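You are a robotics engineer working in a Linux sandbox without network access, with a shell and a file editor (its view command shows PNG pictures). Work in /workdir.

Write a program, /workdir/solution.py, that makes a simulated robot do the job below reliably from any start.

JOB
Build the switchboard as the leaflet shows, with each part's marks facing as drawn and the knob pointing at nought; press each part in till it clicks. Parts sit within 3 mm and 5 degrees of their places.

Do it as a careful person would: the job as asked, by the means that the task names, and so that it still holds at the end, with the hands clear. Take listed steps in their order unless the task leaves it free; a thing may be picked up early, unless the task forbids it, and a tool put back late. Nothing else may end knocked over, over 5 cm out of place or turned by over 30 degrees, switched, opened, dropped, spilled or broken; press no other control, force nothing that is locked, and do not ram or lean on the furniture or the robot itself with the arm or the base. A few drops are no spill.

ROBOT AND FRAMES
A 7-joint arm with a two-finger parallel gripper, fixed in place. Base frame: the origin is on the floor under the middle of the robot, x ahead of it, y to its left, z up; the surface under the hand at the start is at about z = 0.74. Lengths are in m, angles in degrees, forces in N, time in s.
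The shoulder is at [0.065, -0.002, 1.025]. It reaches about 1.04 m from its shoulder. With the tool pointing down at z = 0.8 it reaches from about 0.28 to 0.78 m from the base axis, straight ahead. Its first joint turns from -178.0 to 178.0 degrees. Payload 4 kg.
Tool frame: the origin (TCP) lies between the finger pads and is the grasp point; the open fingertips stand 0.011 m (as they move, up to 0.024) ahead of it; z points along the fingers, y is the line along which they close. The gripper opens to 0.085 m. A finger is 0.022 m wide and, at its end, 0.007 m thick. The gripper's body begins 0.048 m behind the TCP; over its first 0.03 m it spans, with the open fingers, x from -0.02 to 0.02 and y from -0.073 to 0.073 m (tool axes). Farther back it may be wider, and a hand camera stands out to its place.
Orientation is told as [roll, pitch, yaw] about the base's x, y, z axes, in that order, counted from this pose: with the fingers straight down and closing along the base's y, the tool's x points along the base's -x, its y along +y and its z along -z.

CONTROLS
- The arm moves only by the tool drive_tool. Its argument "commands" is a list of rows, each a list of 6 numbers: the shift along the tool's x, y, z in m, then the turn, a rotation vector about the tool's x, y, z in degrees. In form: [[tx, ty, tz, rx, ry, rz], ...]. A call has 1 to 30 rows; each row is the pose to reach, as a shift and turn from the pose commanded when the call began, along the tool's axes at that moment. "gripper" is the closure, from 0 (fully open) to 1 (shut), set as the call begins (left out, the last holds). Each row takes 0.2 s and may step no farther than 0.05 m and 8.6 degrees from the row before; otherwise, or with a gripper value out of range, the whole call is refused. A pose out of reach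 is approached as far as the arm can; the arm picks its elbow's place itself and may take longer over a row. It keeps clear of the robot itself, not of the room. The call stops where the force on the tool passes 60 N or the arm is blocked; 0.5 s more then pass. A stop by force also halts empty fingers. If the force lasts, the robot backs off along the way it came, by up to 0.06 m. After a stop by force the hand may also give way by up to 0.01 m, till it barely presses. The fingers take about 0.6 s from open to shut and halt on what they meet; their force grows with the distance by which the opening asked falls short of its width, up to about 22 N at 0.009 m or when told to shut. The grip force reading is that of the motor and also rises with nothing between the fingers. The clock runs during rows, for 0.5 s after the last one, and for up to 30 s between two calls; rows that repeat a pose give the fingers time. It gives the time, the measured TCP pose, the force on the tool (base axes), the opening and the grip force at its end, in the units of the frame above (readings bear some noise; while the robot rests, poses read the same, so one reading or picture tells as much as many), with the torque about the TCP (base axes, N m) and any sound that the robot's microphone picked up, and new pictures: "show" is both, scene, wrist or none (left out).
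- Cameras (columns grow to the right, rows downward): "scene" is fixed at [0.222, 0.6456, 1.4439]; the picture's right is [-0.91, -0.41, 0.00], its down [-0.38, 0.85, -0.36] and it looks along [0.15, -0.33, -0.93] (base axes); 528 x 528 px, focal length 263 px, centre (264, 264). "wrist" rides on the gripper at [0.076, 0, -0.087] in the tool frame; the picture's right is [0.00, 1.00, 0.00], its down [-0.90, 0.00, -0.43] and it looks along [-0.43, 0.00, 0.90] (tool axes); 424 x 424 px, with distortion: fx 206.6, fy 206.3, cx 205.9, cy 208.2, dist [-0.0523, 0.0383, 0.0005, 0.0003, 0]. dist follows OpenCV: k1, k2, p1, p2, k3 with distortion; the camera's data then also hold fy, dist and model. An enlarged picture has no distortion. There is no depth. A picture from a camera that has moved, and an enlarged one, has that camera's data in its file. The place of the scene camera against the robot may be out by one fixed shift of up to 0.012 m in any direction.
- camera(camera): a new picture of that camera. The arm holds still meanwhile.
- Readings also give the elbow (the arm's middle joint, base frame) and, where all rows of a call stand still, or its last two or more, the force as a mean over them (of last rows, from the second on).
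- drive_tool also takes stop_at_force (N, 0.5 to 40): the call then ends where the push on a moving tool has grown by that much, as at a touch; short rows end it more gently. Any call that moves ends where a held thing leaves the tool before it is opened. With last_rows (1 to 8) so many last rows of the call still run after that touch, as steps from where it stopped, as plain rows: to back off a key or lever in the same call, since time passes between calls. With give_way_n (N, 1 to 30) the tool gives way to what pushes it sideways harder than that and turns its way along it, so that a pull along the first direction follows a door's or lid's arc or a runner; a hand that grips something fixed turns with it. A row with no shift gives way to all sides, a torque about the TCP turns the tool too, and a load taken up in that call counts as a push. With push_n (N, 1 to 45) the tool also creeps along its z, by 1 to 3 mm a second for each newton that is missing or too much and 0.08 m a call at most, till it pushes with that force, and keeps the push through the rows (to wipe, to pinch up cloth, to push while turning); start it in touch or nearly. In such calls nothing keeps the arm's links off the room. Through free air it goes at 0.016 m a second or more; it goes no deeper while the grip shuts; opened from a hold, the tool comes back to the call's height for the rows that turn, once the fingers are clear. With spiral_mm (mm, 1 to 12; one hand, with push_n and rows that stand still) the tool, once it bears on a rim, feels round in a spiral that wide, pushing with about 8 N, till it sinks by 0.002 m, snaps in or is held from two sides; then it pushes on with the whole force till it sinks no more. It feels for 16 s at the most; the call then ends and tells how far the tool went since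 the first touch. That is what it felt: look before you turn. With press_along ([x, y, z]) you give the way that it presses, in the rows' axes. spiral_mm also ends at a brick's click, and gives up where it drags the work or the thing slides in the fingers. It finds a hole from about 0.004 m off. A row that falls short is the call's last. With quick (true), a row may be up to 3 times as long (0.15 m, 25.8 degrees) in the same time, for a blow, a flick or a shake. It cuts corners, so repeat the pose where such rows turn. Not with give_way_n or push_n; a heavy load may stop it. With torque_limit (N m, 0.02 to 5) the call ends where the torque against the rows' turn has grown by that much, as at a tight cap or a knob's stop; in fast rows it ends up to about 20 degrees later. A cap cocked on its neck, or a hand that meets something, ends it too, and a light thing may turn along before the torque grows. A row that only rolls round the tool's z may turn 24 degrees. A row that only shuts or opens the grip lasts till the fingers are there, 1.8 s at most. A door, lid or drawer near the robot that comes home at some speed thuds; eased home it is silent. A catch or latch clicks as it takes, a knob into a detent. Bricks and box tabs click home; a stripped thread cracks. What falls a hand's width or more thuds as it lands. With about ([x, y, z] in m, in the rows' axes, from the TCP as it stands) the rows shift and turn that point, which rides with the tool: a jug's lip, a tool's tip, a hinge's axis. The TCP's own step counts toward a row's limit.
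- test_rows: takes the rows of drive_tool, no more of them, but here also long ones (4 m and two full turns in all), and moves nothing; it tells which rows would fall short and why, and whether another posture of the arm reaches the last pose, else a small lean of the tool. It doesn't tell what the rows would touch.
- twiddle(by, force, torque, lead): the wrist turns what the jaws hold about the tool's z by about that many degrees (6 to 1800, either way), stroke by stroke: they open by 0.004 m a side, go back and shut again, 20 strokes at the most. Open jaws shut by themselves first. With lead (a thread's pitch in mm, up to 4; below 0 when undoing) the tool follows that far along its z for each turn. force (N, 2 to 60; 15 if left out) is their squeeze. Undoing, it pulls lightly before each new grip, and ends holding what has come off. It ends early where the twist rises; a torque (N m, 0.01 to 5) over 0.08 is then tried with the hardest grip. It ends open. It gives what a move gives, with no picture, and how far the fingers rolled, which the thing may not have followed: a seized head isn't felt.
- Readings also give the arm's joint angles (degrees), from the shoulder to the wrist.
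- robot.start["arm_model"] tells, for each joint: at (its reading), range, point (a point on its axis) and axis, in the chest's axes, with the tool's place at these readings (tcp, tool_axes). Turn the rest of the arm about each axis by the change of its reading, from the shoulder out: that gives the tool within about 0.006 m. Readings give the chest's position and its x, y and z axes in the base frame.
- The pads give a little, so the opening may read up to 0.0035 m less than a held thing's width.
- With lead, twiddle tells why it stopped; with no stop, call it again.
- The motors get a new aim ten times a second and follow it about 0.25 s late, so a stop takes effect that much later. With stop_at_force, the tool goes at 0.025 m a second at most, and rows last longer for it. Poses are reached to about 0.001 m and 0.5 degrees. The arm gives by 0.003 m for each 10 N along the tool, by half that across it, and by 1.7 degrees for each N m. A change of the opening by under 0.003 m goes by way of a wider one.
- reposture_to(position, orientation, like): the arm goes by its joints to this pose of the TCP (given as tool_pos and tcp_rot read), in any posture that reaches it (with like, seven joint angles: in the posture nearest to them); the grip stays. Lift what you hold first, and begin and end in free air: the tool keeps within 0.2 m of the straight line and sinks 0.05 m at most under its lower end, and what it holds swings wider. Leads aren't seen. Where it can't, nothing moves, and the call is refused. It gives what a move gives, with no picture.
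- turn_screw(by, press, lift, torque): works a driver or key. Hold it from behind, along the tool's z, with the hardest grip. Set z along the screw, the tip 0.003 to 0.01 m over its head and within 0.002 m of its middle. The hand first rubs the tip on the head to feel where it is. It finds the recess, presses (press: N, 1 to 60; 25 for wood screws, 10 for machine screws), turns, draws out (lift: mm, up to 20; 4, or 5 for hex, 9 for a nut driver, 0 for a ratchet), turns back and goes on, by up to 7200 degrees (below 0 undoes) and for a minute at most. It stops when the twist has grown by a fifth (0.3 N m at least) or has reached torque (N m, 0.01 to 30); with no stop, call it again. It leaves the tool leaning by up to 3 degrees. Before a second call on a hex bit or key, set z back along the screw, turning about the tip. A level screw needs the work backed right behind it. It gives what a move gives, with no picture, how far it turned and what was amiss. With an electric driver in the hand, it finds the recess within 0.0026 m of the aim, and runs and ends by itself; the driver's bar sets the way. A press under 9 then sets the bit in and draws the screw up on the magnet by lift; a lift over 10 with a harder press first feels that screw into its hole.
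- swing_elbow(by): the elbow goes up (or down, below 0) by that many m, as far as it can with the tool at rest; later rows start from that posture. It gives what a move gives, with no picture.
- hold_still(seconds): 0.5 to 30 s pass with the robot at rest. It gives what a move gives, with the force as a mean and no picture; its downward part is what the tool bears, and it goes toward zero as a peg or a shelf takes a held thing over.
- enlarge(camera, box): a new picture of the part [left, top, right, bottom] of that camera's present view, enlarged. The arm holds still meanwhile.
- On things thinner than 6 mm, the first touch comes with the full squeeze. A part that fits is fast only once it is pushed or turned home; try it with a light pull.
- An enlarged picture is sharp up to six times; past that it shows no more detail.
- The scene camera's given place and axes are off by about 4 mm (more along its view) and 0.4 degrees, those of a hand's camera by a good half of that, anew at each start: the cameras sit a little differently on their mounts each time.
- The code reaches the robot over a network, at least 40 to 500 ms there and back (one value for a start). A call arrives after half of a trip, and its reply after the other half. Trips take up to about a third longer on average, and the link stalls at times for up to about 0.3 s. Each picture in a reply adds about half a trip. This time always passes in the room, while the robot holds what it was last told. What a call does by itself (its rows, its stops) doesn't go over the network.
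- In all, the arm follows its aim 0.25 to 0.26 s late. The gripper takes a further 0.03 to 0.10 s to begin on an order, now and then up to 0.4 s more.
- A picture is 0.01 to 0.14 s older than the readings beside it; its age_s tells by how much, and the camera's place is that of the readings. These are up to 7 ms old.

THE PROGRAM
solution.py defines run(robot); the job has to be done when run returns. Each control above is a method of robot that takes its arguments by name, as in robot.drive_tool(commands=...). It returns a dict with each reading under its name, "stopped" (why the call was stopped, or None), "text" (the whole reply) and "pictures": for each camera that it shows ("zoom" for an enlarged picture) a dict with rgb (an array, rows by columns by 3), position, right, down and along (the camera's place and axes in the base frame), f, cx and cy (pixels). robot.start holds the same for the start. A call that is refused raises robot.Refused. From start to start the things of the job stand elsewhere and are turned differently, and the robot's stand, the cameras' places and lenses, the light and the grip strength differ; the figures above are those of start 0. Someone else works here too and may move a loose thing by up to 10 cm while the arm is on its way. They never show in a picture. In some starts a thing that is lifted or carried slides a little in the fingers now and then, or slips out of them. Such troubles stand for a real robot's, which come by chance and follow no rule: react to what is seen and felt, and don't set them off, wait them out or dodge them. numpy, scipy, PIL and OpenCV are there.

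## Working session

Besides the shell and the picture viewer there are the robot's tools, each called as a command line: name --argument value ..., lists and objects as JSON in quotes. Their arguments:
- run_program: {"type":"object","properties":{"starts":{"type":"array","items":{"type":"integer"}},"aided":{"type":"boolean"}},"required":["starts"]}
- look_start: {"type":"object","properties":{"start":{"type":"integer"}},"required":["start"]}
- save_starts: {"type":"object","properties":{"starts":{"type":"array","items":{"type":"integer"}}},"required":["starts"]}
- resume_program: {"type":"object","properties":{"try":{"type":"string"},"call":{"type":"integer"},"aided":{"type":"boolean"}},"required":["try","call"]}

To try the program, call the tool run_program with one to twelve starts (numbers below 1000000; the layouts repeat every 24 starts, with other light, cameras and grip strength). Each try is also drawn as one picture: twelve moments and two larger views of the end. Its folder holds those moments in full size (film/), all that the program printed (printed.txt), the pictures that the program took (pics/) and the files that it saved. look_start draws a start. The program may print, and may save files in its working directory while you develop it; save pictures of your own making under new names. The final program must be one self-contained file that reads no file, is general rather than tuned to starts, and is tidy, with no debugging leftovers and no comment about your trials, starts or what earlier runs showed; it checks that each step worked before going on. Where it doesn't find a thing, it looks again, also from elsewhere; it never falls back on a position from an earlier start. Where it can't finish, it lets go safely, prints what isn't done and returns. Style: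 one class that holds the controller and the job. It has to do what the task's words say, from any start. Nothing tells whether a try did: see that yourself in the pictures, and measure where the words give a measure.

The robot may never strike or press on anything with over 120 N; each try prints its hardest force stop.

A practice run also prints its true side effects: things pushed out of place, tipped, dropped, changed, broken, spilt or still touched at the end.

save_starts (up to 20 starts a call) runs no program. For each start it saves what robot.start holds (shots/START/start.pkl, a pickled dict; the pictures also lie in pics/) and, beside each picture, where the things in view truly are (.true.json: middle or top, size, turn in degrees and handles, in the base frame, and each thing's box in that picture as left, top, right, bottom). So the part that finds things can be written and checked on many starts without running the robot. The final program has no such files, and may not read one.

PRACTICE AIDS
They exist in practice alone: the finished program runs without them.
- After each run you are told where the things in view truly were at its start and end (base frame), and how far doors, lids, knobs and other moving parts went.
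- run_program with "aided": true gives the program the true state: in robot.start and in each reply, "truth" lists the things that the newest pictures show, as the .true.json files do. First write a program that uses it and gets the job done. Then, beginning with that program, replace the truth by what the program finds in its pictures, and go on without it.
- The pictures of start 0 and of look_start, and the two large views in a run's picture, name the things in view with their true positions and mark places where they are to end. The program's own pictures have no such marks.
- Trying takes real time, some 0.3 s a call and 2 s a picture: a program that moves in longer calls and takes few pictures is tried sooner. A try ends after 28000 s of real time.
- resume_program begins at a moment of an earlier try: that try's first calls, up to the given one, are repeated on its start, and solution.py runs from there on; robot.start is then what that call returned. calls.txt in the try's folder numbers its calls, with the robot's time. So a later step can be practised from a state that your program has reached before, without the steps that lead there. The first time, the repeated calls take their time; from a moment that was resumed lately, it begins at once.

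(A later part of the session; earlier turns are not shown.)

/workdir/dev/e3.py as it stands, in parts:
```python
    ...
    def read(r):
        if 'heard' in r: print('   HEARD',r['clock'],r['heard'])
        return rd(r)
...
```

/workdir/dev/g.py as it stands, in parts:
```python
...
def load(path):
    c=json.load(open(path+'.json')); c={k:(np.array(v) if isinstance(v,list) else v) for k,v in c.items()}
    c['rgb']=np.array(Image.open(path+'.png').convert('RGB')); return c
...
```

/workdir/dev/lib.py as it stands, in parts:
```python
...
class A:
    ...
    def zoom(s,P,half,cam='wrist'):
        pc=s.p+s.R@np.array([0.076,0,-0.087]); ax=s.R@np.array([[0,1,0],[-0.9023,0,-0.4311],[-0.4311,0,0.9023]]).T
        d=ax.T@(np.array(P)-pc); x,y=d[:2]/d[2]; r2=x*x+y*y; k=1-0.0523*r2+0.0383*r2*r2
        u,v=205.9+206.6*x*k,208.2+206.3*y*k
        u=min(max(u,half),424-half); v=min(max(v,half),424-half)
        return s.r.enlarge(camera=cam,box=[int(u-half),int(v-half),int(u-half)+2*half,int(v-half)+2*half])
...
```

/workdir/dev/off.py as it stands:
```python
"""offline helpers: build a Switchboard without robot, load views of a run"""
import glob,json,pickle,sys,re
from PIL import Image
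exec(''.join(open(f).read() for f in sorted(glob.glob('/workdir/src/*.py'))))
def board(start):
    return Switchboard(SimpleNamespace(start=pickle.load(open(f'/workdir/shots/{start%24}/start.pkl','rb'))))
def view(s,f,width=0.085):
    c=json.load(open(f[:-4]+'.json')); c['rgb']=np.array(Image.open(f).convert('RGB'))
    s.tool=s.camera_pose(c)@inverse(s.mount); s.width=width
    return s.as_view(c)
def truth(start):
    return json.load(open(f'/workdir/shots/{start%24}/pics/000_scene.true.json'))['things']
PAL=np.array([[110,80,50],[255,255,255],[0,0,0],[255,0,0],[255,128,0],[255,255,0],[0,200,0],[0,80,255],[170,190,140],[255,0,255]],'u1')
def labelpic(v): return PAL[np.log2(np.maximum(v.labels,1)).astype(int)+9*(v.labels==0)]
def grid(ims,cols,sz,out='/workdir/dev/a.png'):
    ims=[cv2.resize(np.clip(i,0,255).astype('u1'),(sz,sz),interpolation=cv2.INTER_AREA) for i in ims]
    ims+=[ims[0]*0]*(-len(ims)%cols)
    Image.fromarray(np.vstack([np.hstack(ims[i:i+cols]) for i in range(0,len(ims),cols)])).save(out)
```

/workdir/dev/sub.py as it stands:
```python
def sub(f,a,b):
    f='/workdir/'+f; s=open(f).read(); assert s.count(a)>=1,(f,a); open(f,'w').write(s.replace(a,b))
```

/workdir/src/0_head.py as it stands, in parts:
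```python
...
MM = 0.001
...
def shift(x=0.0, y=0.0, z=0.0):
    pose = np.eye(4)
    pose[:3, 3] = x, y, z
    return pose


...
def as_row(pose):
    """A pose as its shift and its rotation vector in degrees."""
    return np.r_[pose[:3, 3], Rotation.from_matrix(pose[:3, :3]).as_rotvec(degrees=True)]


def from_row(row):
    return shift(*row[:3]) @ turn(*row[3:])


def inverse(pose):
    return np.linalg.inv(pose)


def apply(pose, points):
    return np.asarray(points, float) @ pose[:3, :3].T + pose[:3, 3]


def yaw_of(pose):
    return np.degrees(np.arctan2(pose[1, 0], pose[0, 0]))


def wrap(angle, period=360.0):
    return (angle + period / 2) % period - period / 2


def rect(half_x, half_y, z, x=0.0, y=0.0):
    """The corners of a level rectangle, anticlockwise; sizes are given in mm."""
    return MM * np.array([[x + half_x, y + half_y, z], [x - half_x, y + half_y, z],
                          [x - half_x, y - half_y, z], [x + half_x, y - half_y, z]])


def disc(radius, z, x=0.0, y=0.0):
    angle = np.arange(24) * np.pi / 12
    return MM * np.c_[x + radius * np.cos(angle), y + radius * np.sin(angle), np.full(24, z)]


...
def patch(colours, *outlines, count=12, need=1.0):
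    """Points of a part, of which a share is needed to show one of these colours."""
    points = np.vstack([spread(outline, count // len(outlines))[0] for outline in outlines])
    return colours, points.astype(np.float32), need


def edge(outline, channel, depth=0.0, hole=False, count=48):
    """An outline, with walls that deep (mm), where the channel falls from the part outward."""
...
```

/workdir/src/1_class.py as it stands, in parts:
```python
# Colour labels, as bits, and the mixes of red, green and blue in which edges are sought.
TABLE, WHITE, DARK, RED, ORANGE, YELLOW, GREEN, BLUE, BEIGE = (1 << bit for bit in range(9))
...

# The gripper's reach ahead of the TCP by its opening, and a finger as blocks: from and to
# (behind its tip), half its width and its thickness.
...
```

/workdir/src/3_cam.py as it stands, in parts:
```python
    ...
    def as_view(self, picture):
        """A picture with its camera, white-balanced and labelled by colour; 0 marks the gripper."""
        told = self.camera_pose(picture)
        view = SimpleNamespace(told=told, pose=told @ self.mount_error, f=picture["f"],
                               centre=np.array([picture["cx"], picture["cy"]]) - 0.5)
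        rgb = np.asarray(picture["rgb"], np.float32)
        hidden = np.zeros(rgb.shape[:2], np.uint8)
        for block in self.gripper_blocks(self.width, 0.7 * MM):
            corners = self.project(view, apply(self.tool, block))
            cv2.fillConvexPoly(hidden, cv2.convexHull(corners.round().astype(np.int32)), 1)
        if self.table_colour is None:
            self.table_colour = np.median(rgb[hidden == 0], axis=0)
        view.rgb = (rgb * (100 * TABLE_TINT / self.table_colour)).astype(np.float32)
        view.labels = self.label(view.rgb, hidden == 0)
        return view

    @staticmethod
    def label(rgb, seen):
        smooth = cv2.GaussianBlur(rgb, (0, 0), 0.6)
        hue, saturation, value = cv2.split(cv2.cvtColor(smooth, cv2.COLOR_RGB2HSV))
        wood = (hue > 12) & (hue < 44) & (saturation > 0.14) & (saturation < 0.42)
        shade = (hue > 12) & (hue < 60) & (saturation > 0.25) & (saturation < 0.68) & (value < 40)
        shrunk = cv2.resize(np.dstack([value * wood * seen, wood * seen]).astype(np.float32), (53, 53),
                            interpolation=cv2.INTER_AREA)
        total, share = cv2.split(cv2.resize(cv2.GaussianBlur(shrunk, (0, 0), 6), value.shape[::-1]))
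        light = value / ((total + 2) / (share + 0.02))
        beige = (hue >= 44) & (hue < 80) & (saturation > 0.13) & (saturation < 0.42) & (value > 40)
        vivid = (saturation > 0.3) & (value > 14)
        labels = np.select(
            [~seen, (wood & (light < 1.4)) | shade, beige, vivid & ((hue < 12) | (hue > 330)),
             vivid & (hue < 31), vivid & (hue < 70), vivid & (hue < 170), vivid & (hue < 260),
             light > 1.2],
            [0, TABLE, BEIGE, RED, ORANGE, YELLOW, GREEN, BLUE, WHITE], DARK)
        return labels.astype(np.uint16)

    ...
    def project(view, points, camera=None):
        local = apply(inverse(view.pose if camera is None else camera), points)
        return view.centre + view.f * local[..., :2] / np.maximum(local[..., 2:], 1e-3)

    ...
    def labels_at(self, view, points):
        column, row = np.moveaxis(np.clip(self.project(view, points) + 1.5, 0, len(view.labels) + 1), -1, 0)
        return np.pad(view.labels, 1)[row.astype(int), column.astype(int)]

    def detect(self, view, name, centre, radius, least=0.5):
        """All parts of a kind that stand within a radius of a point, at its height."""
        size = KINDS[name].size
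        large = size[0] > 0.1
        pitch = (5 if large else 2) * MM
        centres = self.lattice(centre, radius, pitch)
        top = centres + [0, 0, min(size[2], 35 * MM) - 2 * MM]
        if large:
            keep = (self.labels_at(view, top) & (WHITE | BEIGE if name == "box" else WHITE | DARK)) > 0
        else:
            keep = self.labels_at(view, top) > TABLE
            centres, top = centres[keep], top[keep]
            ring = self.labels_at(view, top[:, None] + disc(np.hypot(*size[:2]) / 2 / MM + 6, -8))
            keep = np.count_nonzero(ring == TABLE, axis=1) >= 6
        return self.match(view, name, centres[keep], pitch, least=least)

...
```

```bash
cd /workdir
python3 - <<'E'
exec(open('dev/sub.py').read())
s=open('src/1_class.py').read()
a=s.index('# Colour labels'); b=s.index("# The gripper's reach")
s=s[:a]+'''# Colour labels, as bits (SPOT marks dark prints on a bright face), and the mixes of red, green
# and blue in which edges are sought.
TABLE, WHITE, DARK, RED, ORANGE, YELLOW, GREEN, BLUE, BEIGE, SPOT = (1 << bit for bit in range(10))
ANY = SPOT - 1
TABLE_TINT = np.array([1.12, 1.0, 0.85])
BRIGHT, DIM = (0.33, 0.34, 0.33), (-0.33, -0.34, -0.33)
WARM, COLD = (1.0, 0.0, -1.0), (-1.0, 0.0, 1.0)
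GREENISH, REDDISH, BLUISH = (-1.5, 1.5, 0.0), (0.0, -0.5, -0.5), (-1.0, 0.0, 0.0)
STEEL = (-2.2, 0.0, 2.2)


def kind(size, symmetry, patches, edges):
    """A kind of part: its size in mm, the turn that leaves it alike and how it looks."""
    return SimpleNamespace(size=MM * np.array(size), symmetry=symmetry, patches=patches, edges=edges)


def module(width, top, symmetry, face, marks):
    half = width / 2
    return kind((width, 44.6, top), symmetry,
                [patch(WHITE, rect(half - 1.3, 21, 35), count=20, need=0.8),
                 patch(ANY - WHITE, rect(half + 6, 28.5, 35), count=20, need=0.7), *face],
                [edge(rect(half, 22.3, 35), BRIGHT, 9.6, count=64), *marks])


def terminal(colour, channel):
    return kind((48, 14, 16), 180,
                [patch(YELLOW | ORANGE, rect(20, 3.6, 16), count=20, need=0.6),
                 patch(colour, rect(23, 6, 10), count=24, need=0.4),
                 patch(ANY - YELLOW - ORANGE - colour, rect(30, 13, 6), count=20, need=0.7)],
                [edge(rect(24, 7, 10), channel, 10), edge(rect(21.7, 4.8, 16), WARM, 6)])


def plate(half_x, half_y, thick, rim, window, channel):
    """The edges of a plate with two windows; its outer wall is as deep as its rim."""
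    return [edge(rect(half_x, half_y, thick), channel, rim, count=96),
            *(edge(rect(*window, thick, 0, y), channel, thick, hole=True) for y in (-37.5, 37.5))]


SOCKET_PINS = ((3.9, 0, 11.4), (2.7, -9.5, -9), (2.7, 9.5, -9))
KINDS = {
    "blue terminal": terminal(BLUE, COLD),
    "green terminal": terminal(GREEN, GREENISH),
    "regulator": module(
        44.4, 44, 360,
        [patch(SPOT, rect(1.8, 1, 35, -16, 17.5)), patch(WHITE, disc(12, 35)),
         patch(WHITE, *(disc(1, 35, x, y) for x, y in ((16, 17.5), (-17.5, -16), (17.5, 16), (16, -17.5))))],
        [edge(rect(3.5, 2.5, 35, -16, 17.5), DIM, count=24)]),
    "socket": module(
        44.4, 35, 360,
        [*(patch(SPOT, disc(1.2, 35, x, y), count=6) for _, x, y in SOCKET_PINS),
         patch(WHITE, *(disc(1.5, 35, x, -y) for _, x, y in SOCKET_PINS))],
        [edge(disc(radius, 35, x, y), DIM, count=12) for radius, x, y in SOCKET_PINS]),
    "rocker": module(
        22, 39, 360, [patch(SPOT, rect(4, 0.8, 36.5, 0, 14.4)), patch(WHITE, rect(2, 11, 37, 0, -5))],
        [edge(rect(6, 2, 36.5, 0, 14.4), DIM, count=32)]),
    "usb": module(
        22, 35, 360, [patch(BLUE, rect(6, 1.8, 35, 0, -14.5)), patch(SPOT, rect(2, 6, 35, 0, 4.5))],
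        [edge(rect(8, 3.5, 35, 0, -14.5), BLUISH, count=24), edge(rect(3.5, 7.5, 35, 0, 4.5), DIM, count=24)]),
    "bell push": module(
        22, 40, 180,
        [patch(YELLOW | ORANGE, disc(6, 40)), patch(WHITE, rect(6, 2, 35, 0, 17), rect(6, 2, 35, 0, -17))],
        [edge(disc(8.6, 40), WARM, 5, count=32)]),
    "indicator": module(
        22, 38, 180, [patch(RED, rect(6.5, 16, 37.5), count=20)],
        [edge(rect(8.8, 18.5, 37.5), REDDISH, 2.5)]),
    "fuse module": module(
        22, 35, 180,
        [patch(SPOT, rect(2.5, 11, 35), count=20, need=0.8),
         patch(WHITE, rect(6, 1.5, 35, 0, 17.5), rect(6, 1.5, 35, 0, -17.5))],
        [edge(rect(4.8, 13, 35), DIM, count=32)]),
    "fuse carrier": kind(
        (14, 30, 24), 180,
        [patch(ORANGE, rect(5.5, 13.5, 23), count=20), patch(ANY - ORANGE, rect(11, 19, 20), count=20, need=0.8)],
        [edge(rect(7, 15, 24), WARM, 10)]),
    "knob": kind(
        (30, 30, 16), 360,
        [patch(DARK, disc(13, 16), count=20, need=0.9), patch(DARK, rect(6, 3, 16, 0, -5)),
         patch(WHITE, rect(0.3, 3.5, 16, 0, 8.5), count=8), patch(ANY - DARK, disc(21, 8), count=20, need=0.6)],
        [edge(disc(15, 16), DIM, 16), edge(rect(1, 5, 16, 0, 8.5), BRIGHT, count=32)]),
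    "frame": kind(
        (236, 152, 10), 360,
        [patch(DARK, rect(111, 70, 10), count=32), patch(DARK, rect(85, 10, 10), count=16),
         patch(ANY - DARK, rect(78, 10, 10, 0, 37.5), rect(78, 10, 10, 0, -37.5), count=32, need=0.7),
         patch(ANY - DARK, rect(127, 85, 10), count=32), patch(RED, rect(3, 1.5, 10, 0, 65), count=8)],
        plate(118, 76, 10, 4, (89.5, 20.5), STEEL)),
    "cover": kind(
        (246, 163, 17), 180,
        [patch(DARK, rect(115, 74, 7), count=32), patch(DARK, rect(82, 11, 7), count=16, need=0.6),
         patch(ANY - DARK, rect(80, 13, 7, 0, 37.5), rect(80, 13, 7, 0, -37.5), count=32),
         patch(ANY - DARK, rect(132, 90, 7), count=32), patch(DARK, rect(3, 1.5, 10, 0, 65), count=8),
         patch(DARK, rect(3, 1.5, 10, 0, -65), count=8)],
        plate(123, 81.5, 7, 7, (91, 23.2), COLD)),
    "box": kind(
        (236, 152, 45), 360,
        [patch(WHITE | BEIGE, rect(116, 74, 45), count=32, need=0.6),
         patch(WHITE | BEIGE, rect(90, 30, 4), count=16, need=0.7),
         patch(TABLE, rect(128, 86, 40), count=32, need=0.7),
         patch(GREEN | DARK, rect(26, 9, 7, -50), count=20, need=0.4),
         patch(BLUE | DARK, rect(26, 9, 7, 50), count=20, need=0.4)],
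        [edge(rect(118, 76, 44.8), BRIGHT, np.inf, count=96),
         *(edge(rect(27.4, 10.35, 7.7, x), BLUISH, 3.7) for x in (-50, 50))]),
}

'''+s[b:]
open('src/1_class.py','w').write(s)
sub('src/3_cam.py','''        return labels.astype(np.uint16)''','''        grey = smooth.mean(axis=2)
        face = cv2.morphologyEx(grey, cv2.MORPH_CLOSE, np.ones((spot, spot), np.uint8))
        printed = seen & (grey < 0.72 * face) & (face / value.clip(1) * light > 1.1)
        return np.where(printed, labels & ~WHITE | SPOT, labels).astype(np.uint16)''')
sub('src/3_cam.py','def label(rgb, seen):','def label(rgb, seen, spot):\n        """Labels the pixels by colour; prints up to so many pixels wide count as spots."""')
sub('src/3_cam.py','''        view.labels = self.label(view.rgb, hidden == 0)''','''        distance = (view.pose[2, 3] - self.table - 0.03) / max(-view.pose[2, 2], 0.3)
        view.labels = self.label(view.rgb, hidden == 0, int(0.007 * view.f / distance) * 2 + 1)''')
sub('src/3_cam.py','keep = self.labels_at(view, top) > TABLE','keep = self.labels_at(view, top) > TABLE')
sub('src/3_cam.py','ring == TABLE','ring & TABLE')
open('src/4_fit.py','w').write('''
    # ------------------------------------------------------------------ measuring by edges

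    def trace(self, view, outline, pose, reach):
        """Seeks an outline's edge within reach (mm) of where the pose puts it.

        Gives the points that are in sight, the pixel found for each, the edge's normal there
        (scaled to turn pixels into mm) and whether an edge was found.
        """
        sight = apply(inverse(pose), view.pose[:3, 3]) - outline.points
        facing = np.sum(sight * outline.outward, axis=1) / sight[:, 2]
        wall = facing * min(outline.depth, 1.0)
        plain = (wall < 0.3 * MM) | ((wall > 1.5 * MM) & np.isfinite(outline.depth))
        points = (outline.points - np.outer(wall > 0.3 * MM, [0, 0, min(outline.depth, 1.0)]))[plain]
        pixels = self.project(view, apply(pose, points))
        along, outward = (self.project(view, apply(pose, points + MM * way[plain])) - pixels
                          for way in (outline.along, outline.outward))
        along /= np.linalg.norm(along, axis=1, keepdims=True)
        normal = along[:, ::-1] * [1, -1]
        normal *= np.sign(np.sum(normal * outward, axis=1, keepdims=True))
        scale = view.f * MM / apply(inverse(view.pose) @ pose, points)[:, 2]
        span = reach * scale.mean() + 2 if len(points) else 2
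        steps = np.arange(-int(2 * span), int(2 * span) + 1) / 2
        lines = pixels[:, None] + normal[:, None] * steps[:, None]
        column, row = np.moveaxis(np.clip(lines + 1.5, 0, len(view.labels) + 1).astype(int), -1, 0)
        shown = np.pad(view.labels, 1)[row, column] > 0
        image = cv2.GaussianBlur(view.rgb @ outline.channel.astype(np.float32), (0, 0), 0.8)
        profile = sum(map_coordinates(image, (lines + side * along[:, None]).T[::-1], order=1, mode="nearest").T
                      for side in (-1.5, 0, 1.5)) / 3
        fall = np.pad(profile[:, :-4] - profile[:, 4:], ((0, 0), (2, 2))) * shown
        peak = np.clip((fall * (1 - 0.5 * (steps / span) ** 2)).argmax(axis=1), 2, len(steps) - 3)
        before, at, after = (fall[np.arange(len(peak)), peak + side] for side in (-2, 0, 2))
        offset = steps[peak] + np.clip(0.5 * (before - after) / np.minimum(before - 2 * at + after, -1e-6), -1, 1)
        found = (at > 3) & (before > 0) & (after > 0) & (at >= np.maximum(before, after))
        keep = shown[:, len(steps) // 2 - 3:len(steps) // 2 + 4].all(axis=1)
        return (points[keep], (pixels + normal * offset[:, None])[keep],
                (normal / scale[:, None])[keep], found[keep])

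    def fit(self, views, name, pose, slack, reaches=(2.5, 1.2, 0.6), mount_slack=(0,) * 6):
        """Fits a part's edges to pictures; gives its pose and the share of the edges that agree.

        The slack tells how far the pose may be out, as a row in the part's own axes; with a mount
        slack the error of the camera's mount is fitted too.
        """
        slack = np.r_[slack, mount_slack]
        free = np.nonzero(slack)[0]
        middle = shift(z=0.8 * KINDS[name].size[2])
        mount_error = self.mount_error

        def unpack(guess):
            row = np.zeros(12)
            row[free] = guess * slack[free]
            return pose @ middle @ from_row(row[:6]) @ inverse(middle), mount_error @ from_row(row[6:])

        def misses(guess):
            placed, error = unpack(guess)
            return np.concatenate([
                np.sum((self.project(view, apply(placed, points), view.told @ error) - pixels) * normal, 1)[found]
                for view, (points, pixels, normal, found) in traces])

        guess = np.zeros(len(free))
        for reach in reaches:
            placed, error = unpack(guess)
            for view in views:
                view.pose = view.told @ error
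            traces = [(view, [np.concatenate(part) for part in zip(*(
                self.trace(view, outline, placed, reach) for outline in KINDS[name].edges))]) for view in views]
            guess = least_squares(lambda guess: np.r_[misses(guess), 0.15 * guess], guess, loss="soft_l1"
                                  if reach > 2 else "cauchy", f_scale=0.25 * reach, max_nfev=25).x
        placed, self.mount_error = unpack(guess)
        sought = sum(len(points) for _, (points, *_) in traces)
        pixel = np.median(np.concatenate([np.linalg.norm(normal, axis=1) for _, (_, _, normal, _) in traces]))
        return placed, np.count_nonzero(abs(misses(guess)) < 0.35 + 0.4 * pixel) / max(sought, 20)
''')
E
cat > dev/t6.py <<'E'
exec(open('dev/off.py').read())
import time
def calib(st,d=None,sel=None):
    s=board(st); d=d or f'runs/011_start{st}'; fs=sorted(glob.glob(d+'/pics/*zoom.png')); v=view(s,fs[0])
    h=s.detect(v,'box',np.array([0.6,0.16,0.74]),0.5,0.15); B=h[0][1]
    V=[view(s,f) for f in fs[1:-8]]
    if sel: V=[V[i] for i in sel]
    h2=s.detect(V[0],'box',B[:3,3],0.03,0.15); B=h2[0][1]
    t0=time.time()
    B,q=s.fit(V,'box',B,[.01,.01,ZS,0,0,3],(9,5,2.5,1,0.6),[.003,.003,.003,.4,.4,.4])
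    print(st,len(V),'wide',[round(x[0],2) for x in h[:3]],'near %.2f'%h2[0][0],'q %.2f'%q,np.round(B[:3,3],4),round(yaw_of(B),2),np.round(as_row(s.mount_error)*[1e3,1e3,1e3,1,1,1],2),'%.1fs'%(time.time()-t0))
    return s,B,fs
ZS=0.002
if __name__=='__main__':
  for st in (4,6,11,13,19,20):
    for ZS in (0,0.002): calib(st)
  print({round(t['foot_top_z'][0],4) for st in range(24) for t in truth(st)})
E
python3 dev/t6.py
```

```text
4 5 wide [0.91, 0.38, 0.23] near 0.85 q 0.91 [ 0.6444 -0.15    0.74  ] -89.66 [-0.06 -1.   -5.3   0.42  0.15 -0.29] 0.1s
4 5 wide [0.91, 0.38, 0.23] near 0.85 q 0.91 [ 0.6444 -0.15    0.7398] -89.69 [ 0.04 -1.1  -5.08  0.42  0.12 -0.26] 0.1s
6 5 wide [0.64, 0.26, 0.24] near 0.97 q 0.90 [ 0.6442 -0.1004  0.74  ] -89.91 [-1.19  0.28  3.02  0.29 -0.19 -0.01] 0.1s
6 5 wide [0.64, 0.26, 0.24] near 0.97 q 0.90 [ 0.6442 -0.1004  0.7393] -90.05 [-1.16 -0.23  3.59  0.25 -0.24  0.12] 0.1s
11 4 wide [0.96, 0.24, 0.22] near 0.40 q 0.47 [ 0.6945 -0.1296  0.74  ] -89.95 [-0.02  3.66  2.96  0.26 -0.13 -0.11] 0.1s
11 4 wide [0.96, 0.24, 0.22] near 0.40 q 0.47 [ 0.6945 -0.1285  0.7395] -89.99 [ 0.15  3.38  3.4   0.23 -0.17 -0.08] 0.1s
13 5 wide [0.91, 0.4, 0.24] near 0.25 q 0.52 [0.6447 0.0203 0.74  ] -90.15 [ 2.13  2.69  2.49  0.06 -0.19  0.33] 0.1s
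13 5 wide [0.91, 0.4, 0.24] near 0.25 q 0.52 [0.6447 0.0203 0.7396] -89.91 [ 1.83  2.25  2.85  0.   -0.06  0.12] 0.2s
19 5 wide [0.64, 0.3, 0.26] near 0.94 q 0.91 [ 0.645  -0.1002  0.74  ] -89.9 [ 0.14 -0.19  5.16  0.08  0.06 -0.11] 0.1s
19 5 wide [0.64, 0.3, 0.26] near 0.94 q 0.91 [ 0.645  -0.1002  0.7399] -89.91 [ 0.17 -0.32  5.26  0.07  0.05 -0.1 ] 0.1s
20 4 wide [0.98, 0.32, 0.22] near 0.94 q 0.89 [0.5978 0.3853 0.74  ] -46.19 [ 0.14 -0.49  6.72  0.06 -0.23  1.08] 0.1s
20 4 wide [0.98, 0.32, 0.22] near 0.94 q 0.89 [0.5978 0.3853 0.7406] -46.27 [ 0.35 -0.55  6.    0.01 -0.29  1.14] 0.1s
{0.74}
```

```bash
cd /workdir && cat >> dev/off.py <<'E'
def overlay(s,v,name,pose,reach=1.0,k=2,gain=1.3):
    im=cv2.resize(np.clip(v.rgb*gain,0,255).astype('u1'),None,fx=k,fy=k,interpolation=cv2.INTER_CUBIC)
    for o in KINDS[name].edges:
        P,px,n,f=s.trace(v,o,pose,reach); uv=s.project(v,apply(pose,P)); r=abs(((uv-px)*n).sum(1))
        for p,ff,rr in zip(uv,f,r): cv2.circle(im,tuple(((p+.5)*k-.5).round().astype(int)),2,(0,255,0) if ff and rr<0.4 else (255,255,0) if ff else (255,0,0),-1)
    return im
E
python3 - <<'E'
__name__='x'
exec(open('dev/t6.py').read())
ims=[]
for st in (11,13,20):
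    s,B,fs=calib(st); v=view(s,fs[0]); v1=view(s,fs[1]); ims+=[labelpic(v),overlay(s,v1,'box',B),labelpic(v1),overlay(s,view(s,fs[2]),'box',B)]
grid(ims,4,424)
E
```

```text
11 4 wide [0.96, 0.24, 0.22] near 0.40 q 0.47 [ 0.6945 -0.1285  0.7395] -89.99 [ 0.15  3.38  3.4   0.23 -0.17 -0.08] 0.1s
13 5 wide [0.91, 0.4, 0.24] near 0.25 q 0.52 [0.6447 0.0203 0.7396] -89.91 [ 1.83  2.25  2.85  0.   -0.06  0.12] 0.2s
20 4 wide [0.98, 0.32, 0.22] near 0.94 q 0.89 [0.5978 0.3853 0.7406] -46.27 [ 0.35 -0.55  6.    0.01 -0.29  1.14] 0.1s
```

View /workdir/dev/a.png

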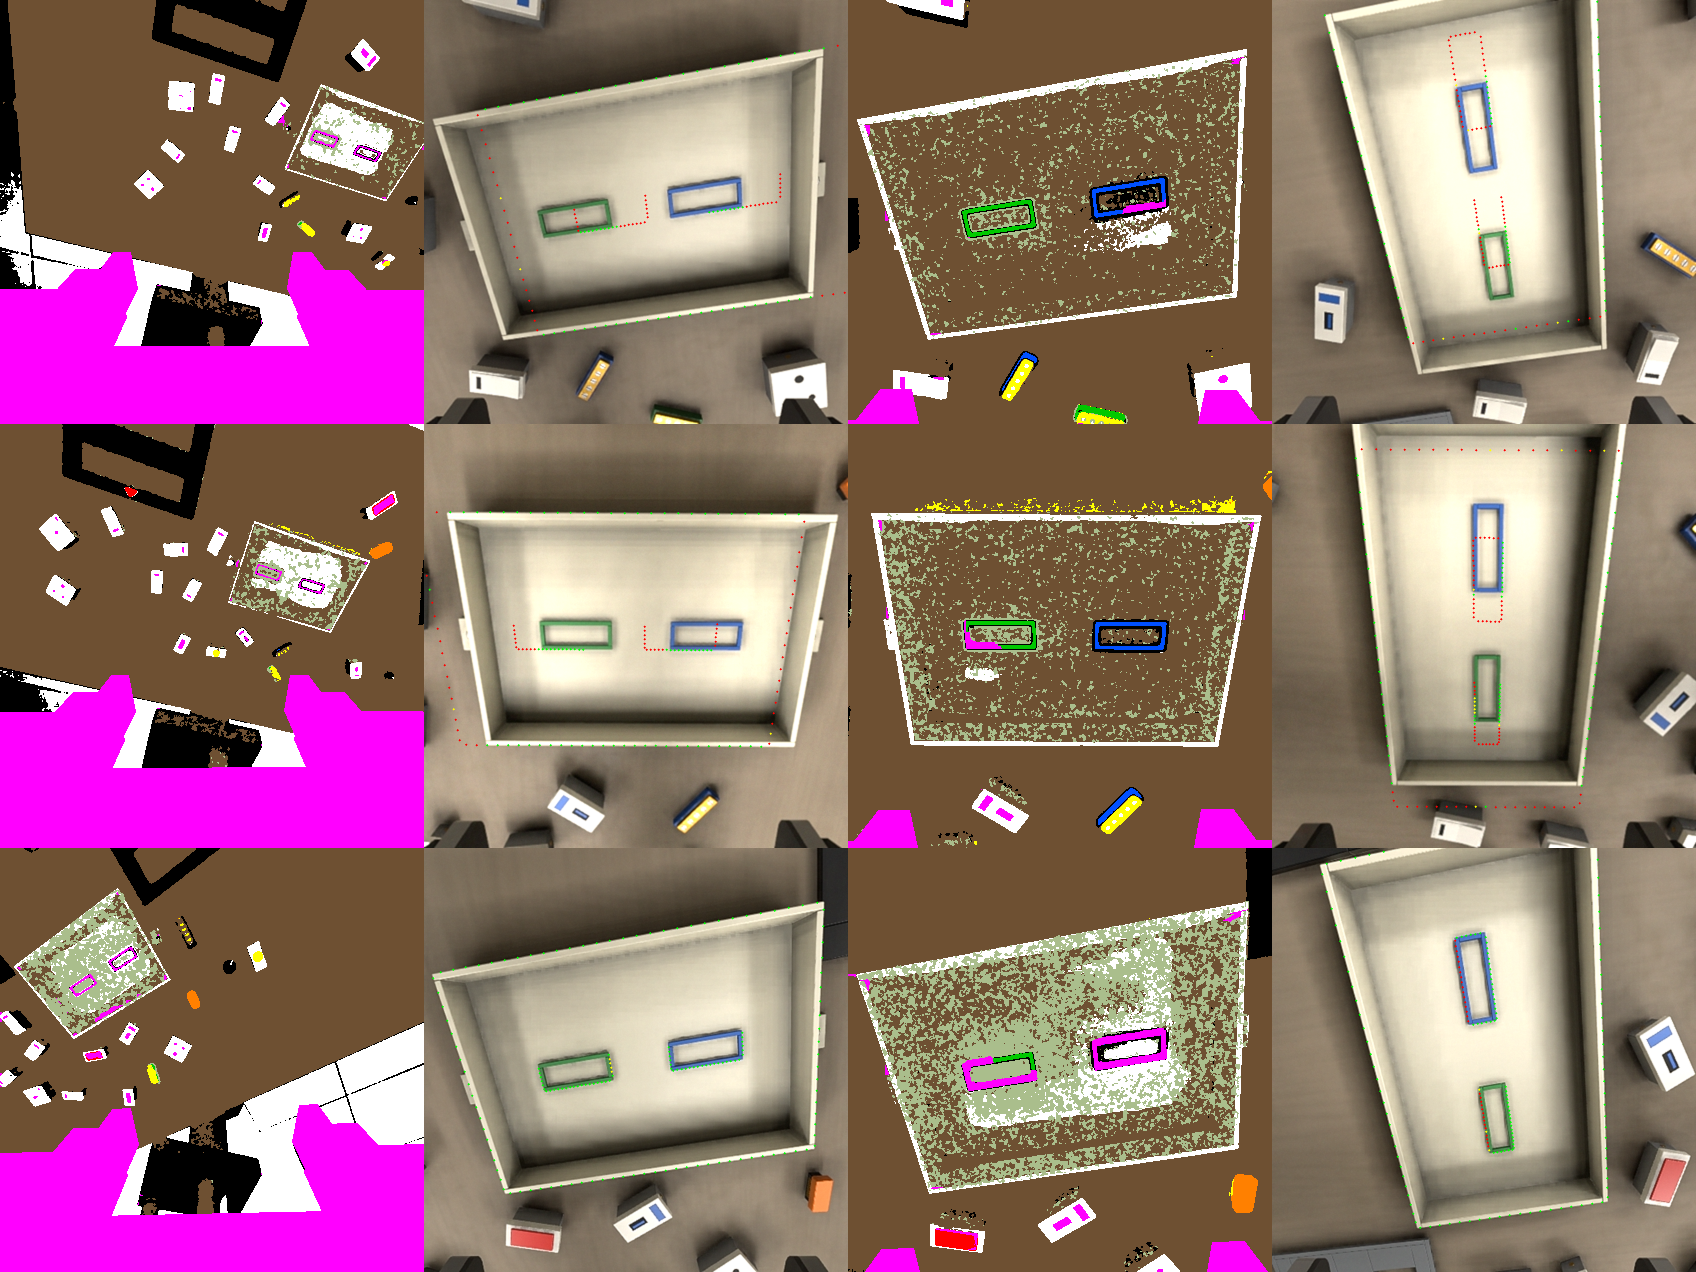

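```bash
cd /workdir && python3 - <<'E'
exec(open('dev/sub.py').read())
sub('src/3_cam.py','''        shrunk = cv2.resize(np.dstack([value * wood * seen, wood * seen]).astype(np.float32), (53, 53),
                            interpolation=cv2.INTER_AREA)''','''        bare = wood & seen & (hue < 37) & (value < 170)
        shrunk = cv2.resize(np.dstack([value * bare, bare]).astype(np.float32), (53, 53),
                            interpolation=cv2.INTER_AREA)''')
sub('src/3_cam.py','light = value / ((total + 2) / (share + 0.02))','light = value / ((total + 11) / (share + 0.1))')
sub('dev/off.py',"def labelpic(v): return PAL[np.log2(np.maximum(v.labels,1)).astype(int)+9*(v.labels==0)]","def labelpic(v): return np.where((v.labels&SPOT>0)[...,None]&(v.labels&(TABLE|DARK|BEIGE)>0)[...,None]|(v.labels==SPOT)[...,None],np.array([0,255,255],'u1'),PAL[np.log2(np.maximum(v.labels&ANY,1)).astype(int)+9*(v.labels==0)])")
sub('dev/t6.py',"    h2=s.detect(V[0],'box',B[:3,3],0.03,0.15); B=h2[0][1]\n","    h2=s.detect(V[0],'box',B[:3,3],0.03,0.15); B0=B\n")
sub('dev/t6.py',"(9,5,2.5,1,0.6)","(12,6,2.5,1,0.6)")
sub('dev/t6.py',"'%.1fs'%(time.time()-t0))","np.round(1e3*(B0-B)[:2,3]))")
E
cat > dev/t5.py <<'E'
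__name__='x'
exec(open('dev/t6.py').read())
NM={'green earth terminal':'green terminal','blue neutral terminal':'blue terminal','grid frame':'frame','socket module':'socket','rocker switch':'rocker','fan regulator':'regulator','red indicator':'indicator','usb module':'usb','regulator knob':'knob'}
ST=((-0.14,-0.18),(-0.42,-0.18),(-0.42,0.16),(-0.14,0.16),(0.14,0.16),(0.42,0.16),(0.42,-0.18),(0.14,-0.18))
for st in map(int,sys.argv[1:]):
    s,B,fs=calib(st); B0=np.load(f'runs/011_start{st}/box.npy'); hits=[]
    for (x,y),f in zip(ST,fs[-8:]):
        v=view(s,f); P=apply(B0,[x,y,0]); P[2]=0.74
        for n in KINDS:
            if n!='box':
                for sc,p in s.detect(v,n,P,0.22,0.5):
                    p,q=s.fit([v],n,p,[.003,.003,0,0,0,5]); hits.append((sc*q,n,p,sc,q,s.tool))
    hits.sort(key=lambda h:-h[0]); keep=[]
    for h in hits:
        if all(np.linalg.norm(h[2][:2,3]-k[2][:2,3])>0.02 for k in keep): keep.append(h)
    T=[(NM.get(t['name'],t['name']),np.array(t['centre'][:2]),t['yaw']) for t in truth(st)]
    out=[]; E=[]
    for _,n,p,sc,q,tool in keep[:24]:
        m=[t for t in T if np.linalg.norm(t[1]-p[:2,3])<0.015]
        if m: 
            T=[t for t in T if t is not m[0]]; e=np.r_[np.r_[p[:2,3]-m[0][1],0]@tool[:3,:2]*1e3,wrap(yaw_of(p)-m[0][2],KINDS[n].symmetry)]; E.append(e)
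        out.append('%s %d,%d'%(n[:6],sc*100,q*100)+(('' if m[0][0]==n else ' WRONG '+m[0][0])+(' %s'%e.round(1) if abs(e).max()>1.5 else '') if m else ' ?%s'%np.round(apply(inverse(B),p[:3,3])[:2],2)))
    print('; '.join(out)); print('  MISSED',[(t[0],np.round(apply(inverse(B),np.r_[t[1],0.74])[:2],2)) for t in T],'err',np.median(E,0).round(2),np.std(E,0).round(2))
E
python3 dev/t5.py 4 6 11 13 19 20
```

```text
4 5 wide [0.41, 0.38, 0.23] near 0.95 q 0.91 [ 0.6444 -0.15    0.7398] 90.31 [ 0.04 -1.1  -5.08  0.42  0.12 -0.26] [-6.  2.]
socket 100,100 [-1.8 -1.5  0.7]; usb 100,100; regula 100,98 [-1.9  1.6  0.2]; rocker 98,100; rocker 100,96; rocker 100,88 [-1.6 -1.2  1. ]; usb 100,87; fuse c 100,85 ?[-0.02  0.23]; rocker 100,83 [-1.4  0.5  1.6]; cover 100,79 ?[-0.25 -0.14]; knob 99,78 ?[-0.16  0.05]; frame 93,77; bell p 100,69; rocker 100,68; green  90,75 [-2.5 -0.2  0.7]; indica 100,67; fuse m 100,66; socket 100,57; blue t 88,48 [-3.3 -0.5  0. ]; green  67,42 ?[0.05 0.11]; rocker 84,31 ?[-0.05  0.03]; fuse m 64,39 ?[-0.05 -0.3 ]; knob 76,32 ?[-0.22 -0.28]; knob 88,25 ?[-0.22 -0.14]
  MISSED [] err [-1.23  0.22  0.4 ] [0.83 0.79 0.4 ]
6 5 wide [0.88, 0.26, 0.24] near 0.99 q 0.90 [ 0.6442 -0.1004  0.7393] 89.95 [-1.16 -0.23  3.59  0.25 -0.24  0.12] [ 1. -5.]
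regula 100,100; rocker 100,100; fuse m 100,100; rocker 98,94; rocker 100,88; frame 100,87; usb 100,87; cover 97,87 ?[-0.32 -0.13]; rocker 98,81; indica 100,78 [-1.7  1.   0.4]; usb 100,78; fuse c 100,77 ?[-0.23  0.06]; socket 100,76; knob 87,83 ?[-0.18  0.04]; rocker 100,72; bell p 99,70; green  89,75 [-1.7  1.5 -2.1]; blue t 89,75; rocker 90,38 ?[-0.11 -0.26]; fuse m 78,38 ?[-0.16 -0.31]; rocker 84,34 ?[ 0.11 -0.3 ]; regula 90,31 ?[ 0.06 -0.26]; regula 68,39 ?[-0.08 -0.31]; green  68,36 ?[-0.07 -0.12]
  MISSED [('socket', array([-0.31,  0.02]))] err [-1.12  0.34 -0.01] [0.54 0.58 0.65]
11 4 wide [0.86, 0.23, 0.21] near 0.98 q 0.89 [ 0.6944 -0.1003  0.7396] -90.11 [ 0.03  3.53  3.42  0.25 -0.19  0.05] [ 2. -3.]
usb 100,100; usb 100,100; socket 100,98; knob 99,98 ?[ 0.2  -0.06]; rocker 100,95; cover 100,89 ?[0.39 0.13]; rocker 100,86; fuse m 100,85 [-1.5 -0.6  0.4]; rocker 100,84 [-1.7  0.3 -0.4]; socket 100,80; regula 100,80; indica 100,78; rocker 100,76; rocker 100,73; frame 100,66; blue t 90,72; green  90,72; fuse c 99,58 ?[ 0.29 -0.08]; bell p 99,51; rocker 90,42 ?[0.06 0.28]; regula 78,42 ?[0.04 0.29]; rocker 77,36 ?[-0.08 -0.01]; regula 53,52 ?[-0.03  0.29]; rocker 63,43 ?[ 0.08 -0.01]
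  MISSED [] err [-0.85 -0.01  0.08] [0.39 0.53 0.45]
13 5 wide [0.88, 0.4, 0.3] near 1.00 q 0.93 [6.447e-01 2.000e-04 7.396e-01] -90.11 [ 1.21  2.26  2.76 -0.   -0.01  0.35] [4. 3.]
fuse m 100,100; rocker 100,100; fuse c 100,100 ?[0.14 0.1 ]; usb 100,100; socket 100,97; rocker 100,96; regula 100,93; cover 100,93 ?[0.39 0.12]; rocker 100,88; usb 100,87; rocker 100,83; socket 100,76; indica 100,70; knob 92,75 ?[ 0.34 -0.14]; frame 100,67; rocker 100,63; green  88,65 [-0.8 -1.7  0.5]; blue t 85,67; bell p 100,50; rocker 78,41 ?[-0.08 -0.03]; blue t 73,39 ?[ 0.07 -0.14]; rocker 75,38 ?[ 0.09 -0.05]; regula 72,34 ?[-0.08  0.29]; knob 92,25 ?[0.33 0.09]
  MISSED [] err [-0.41 -0.39  0.03] [0.4  0.66 0.4 ]
19 5 wide [0.49, 0.26, 0.26] near 0.95 q 0.91 [ 0.645  -0.1002  0.7399] -89.91 [ 0.17 -0.32  5.26  0.07  0.05 -0.1 ] [2. 0.]
rocker 100,100; fuse c 100,100 ?[ 0.41 -0.11]; usb 100,100; rocker 100,98; socket 100,98; usb 100,98; rocker 97,100; fuse m 100,85; rocker 97,87; regula 100,84; frame 100,81; rocker 100,75; socket 100,71; green  91,77; knob 87,79 ?[ 0.24 -0.17]; bell p 100,68; cover 96,69 ?[0.34 0.14]; indica 100,67; regula 75,42 ?[-0.14  0.28]; green  66,47 ?[ 0.01 -0.17]; regula 54,52 ?[0.16 0.3 ]; rocker 64,38 ?[-0.11  0.28]; regula 54,44 ?[-0.02  0.28]; knob 75,30 ?[0.28 0.15]
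  MISSED [('blue terminal', array([0.11, 0.16]))] err [-0.29 -0.35  0.18] [0.57 0.41 0.39]
20 4 wide [0.98, 0.32, 0.19] near 0.94 q 0.89 [0.5978 0.3853 0.7406] -46.27 [ 0.35 -0.55  6.    0.01 -0.29  1.14] [2. 4.]
socket 100,100 [-0.3  3.  -1.4]; fuse m 100,100 [ 3.8 -4.1 -1.1]; fuse c 100,100 ?[ 0.14 -0.13]; regula 100,96 [ 3.3  0.6 -1.6]; usb 100,94 [-2.9  1.4 -0.6]; knob 99,95 ?[ 0.23 -0.11]; rocker 100,91 [-4.5 -1.4 -0.2]; usb 100,90 [-2.6  1.9 -1.2]; indica 100,88 [-0.4  1.8 -1.6]; rocker 100,88 [ 3.1 -3.8 -1.1]; rocker 100,88 [ 1.8  2.5 -2.4]; cover 98,84 ?[0.25 0.14]; socket 100,80 [ 1.  -1.7 -1. ]; frame 100,79 [-3.1 -1.4 -1.4]; rocker 100,76 [-3.3  0.9 -1.6]; blue t 97,75 [ 1.9  3.7 -1.2]; green  91,76 [ 1.3 -3.7 -1.7]; rocker 100,63 [ 0.8 -3.5 -0.8]; bell p 100,62 [-2.3  2.9 -1.4]; rocker 94,36 ?[0.27 0.27]; green  58,48 ?[-0.04 -0.25]; knob 91,31 ?[0.3  0.14]; knob 81,32 ?[0.19 0.13]; regula 84,31 ?[-0.02  0.29]
  MISSED [] err [ 0.23  0.71 -1.31] [2.58 2.62 0.49]
```

```bash
cd /workdir && python3 - <<'E'
__name__='x'
exec(open('dev/t6.py').read())
ims=[]
for st,n,idx in ((6,'socket module',(5,6,4,7)),(19,'blue neutral terminal',(3,4,5))):
    s,B,fs=calib(st)
    for t in truth(st):
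        if t['name']!=n: continue
        for f in fs[-8:]:
            v=view(s,f); u=s.project(v,np.array(t['centre']))
            if 0<u.min() and u.max()<424 and (st==19 or t['centre'][1]<-0.35):
                c=lambda im: np.pad(im,((60,60),(60,60),(0,0)))[int(u[1]):int(u[1])+120,int(u[0]):int(u[0])+120]
                ims+=[c(v.rgb*1.3),c(labelpic(v))]
grid(ims,len(ims),240)
E
```

```text
6 5 wide [0.88, 0.26, 0.24] near 0.99 q 0.90 [ 0.6442 -0.1004  0.7393] 89.95 [-1.16 -0.23  3.59  0.25 -0.24  0.12] [ 1. -5.]
19 5 wide [0.49, 0.26, 0.26] near 0.95 q 0.91 [ 0.645  -0.1002  0.7399] -89.91 [ 0.17 -0.32  5.26  0.07  0.05 -0.1 ] [2. 0.]
```

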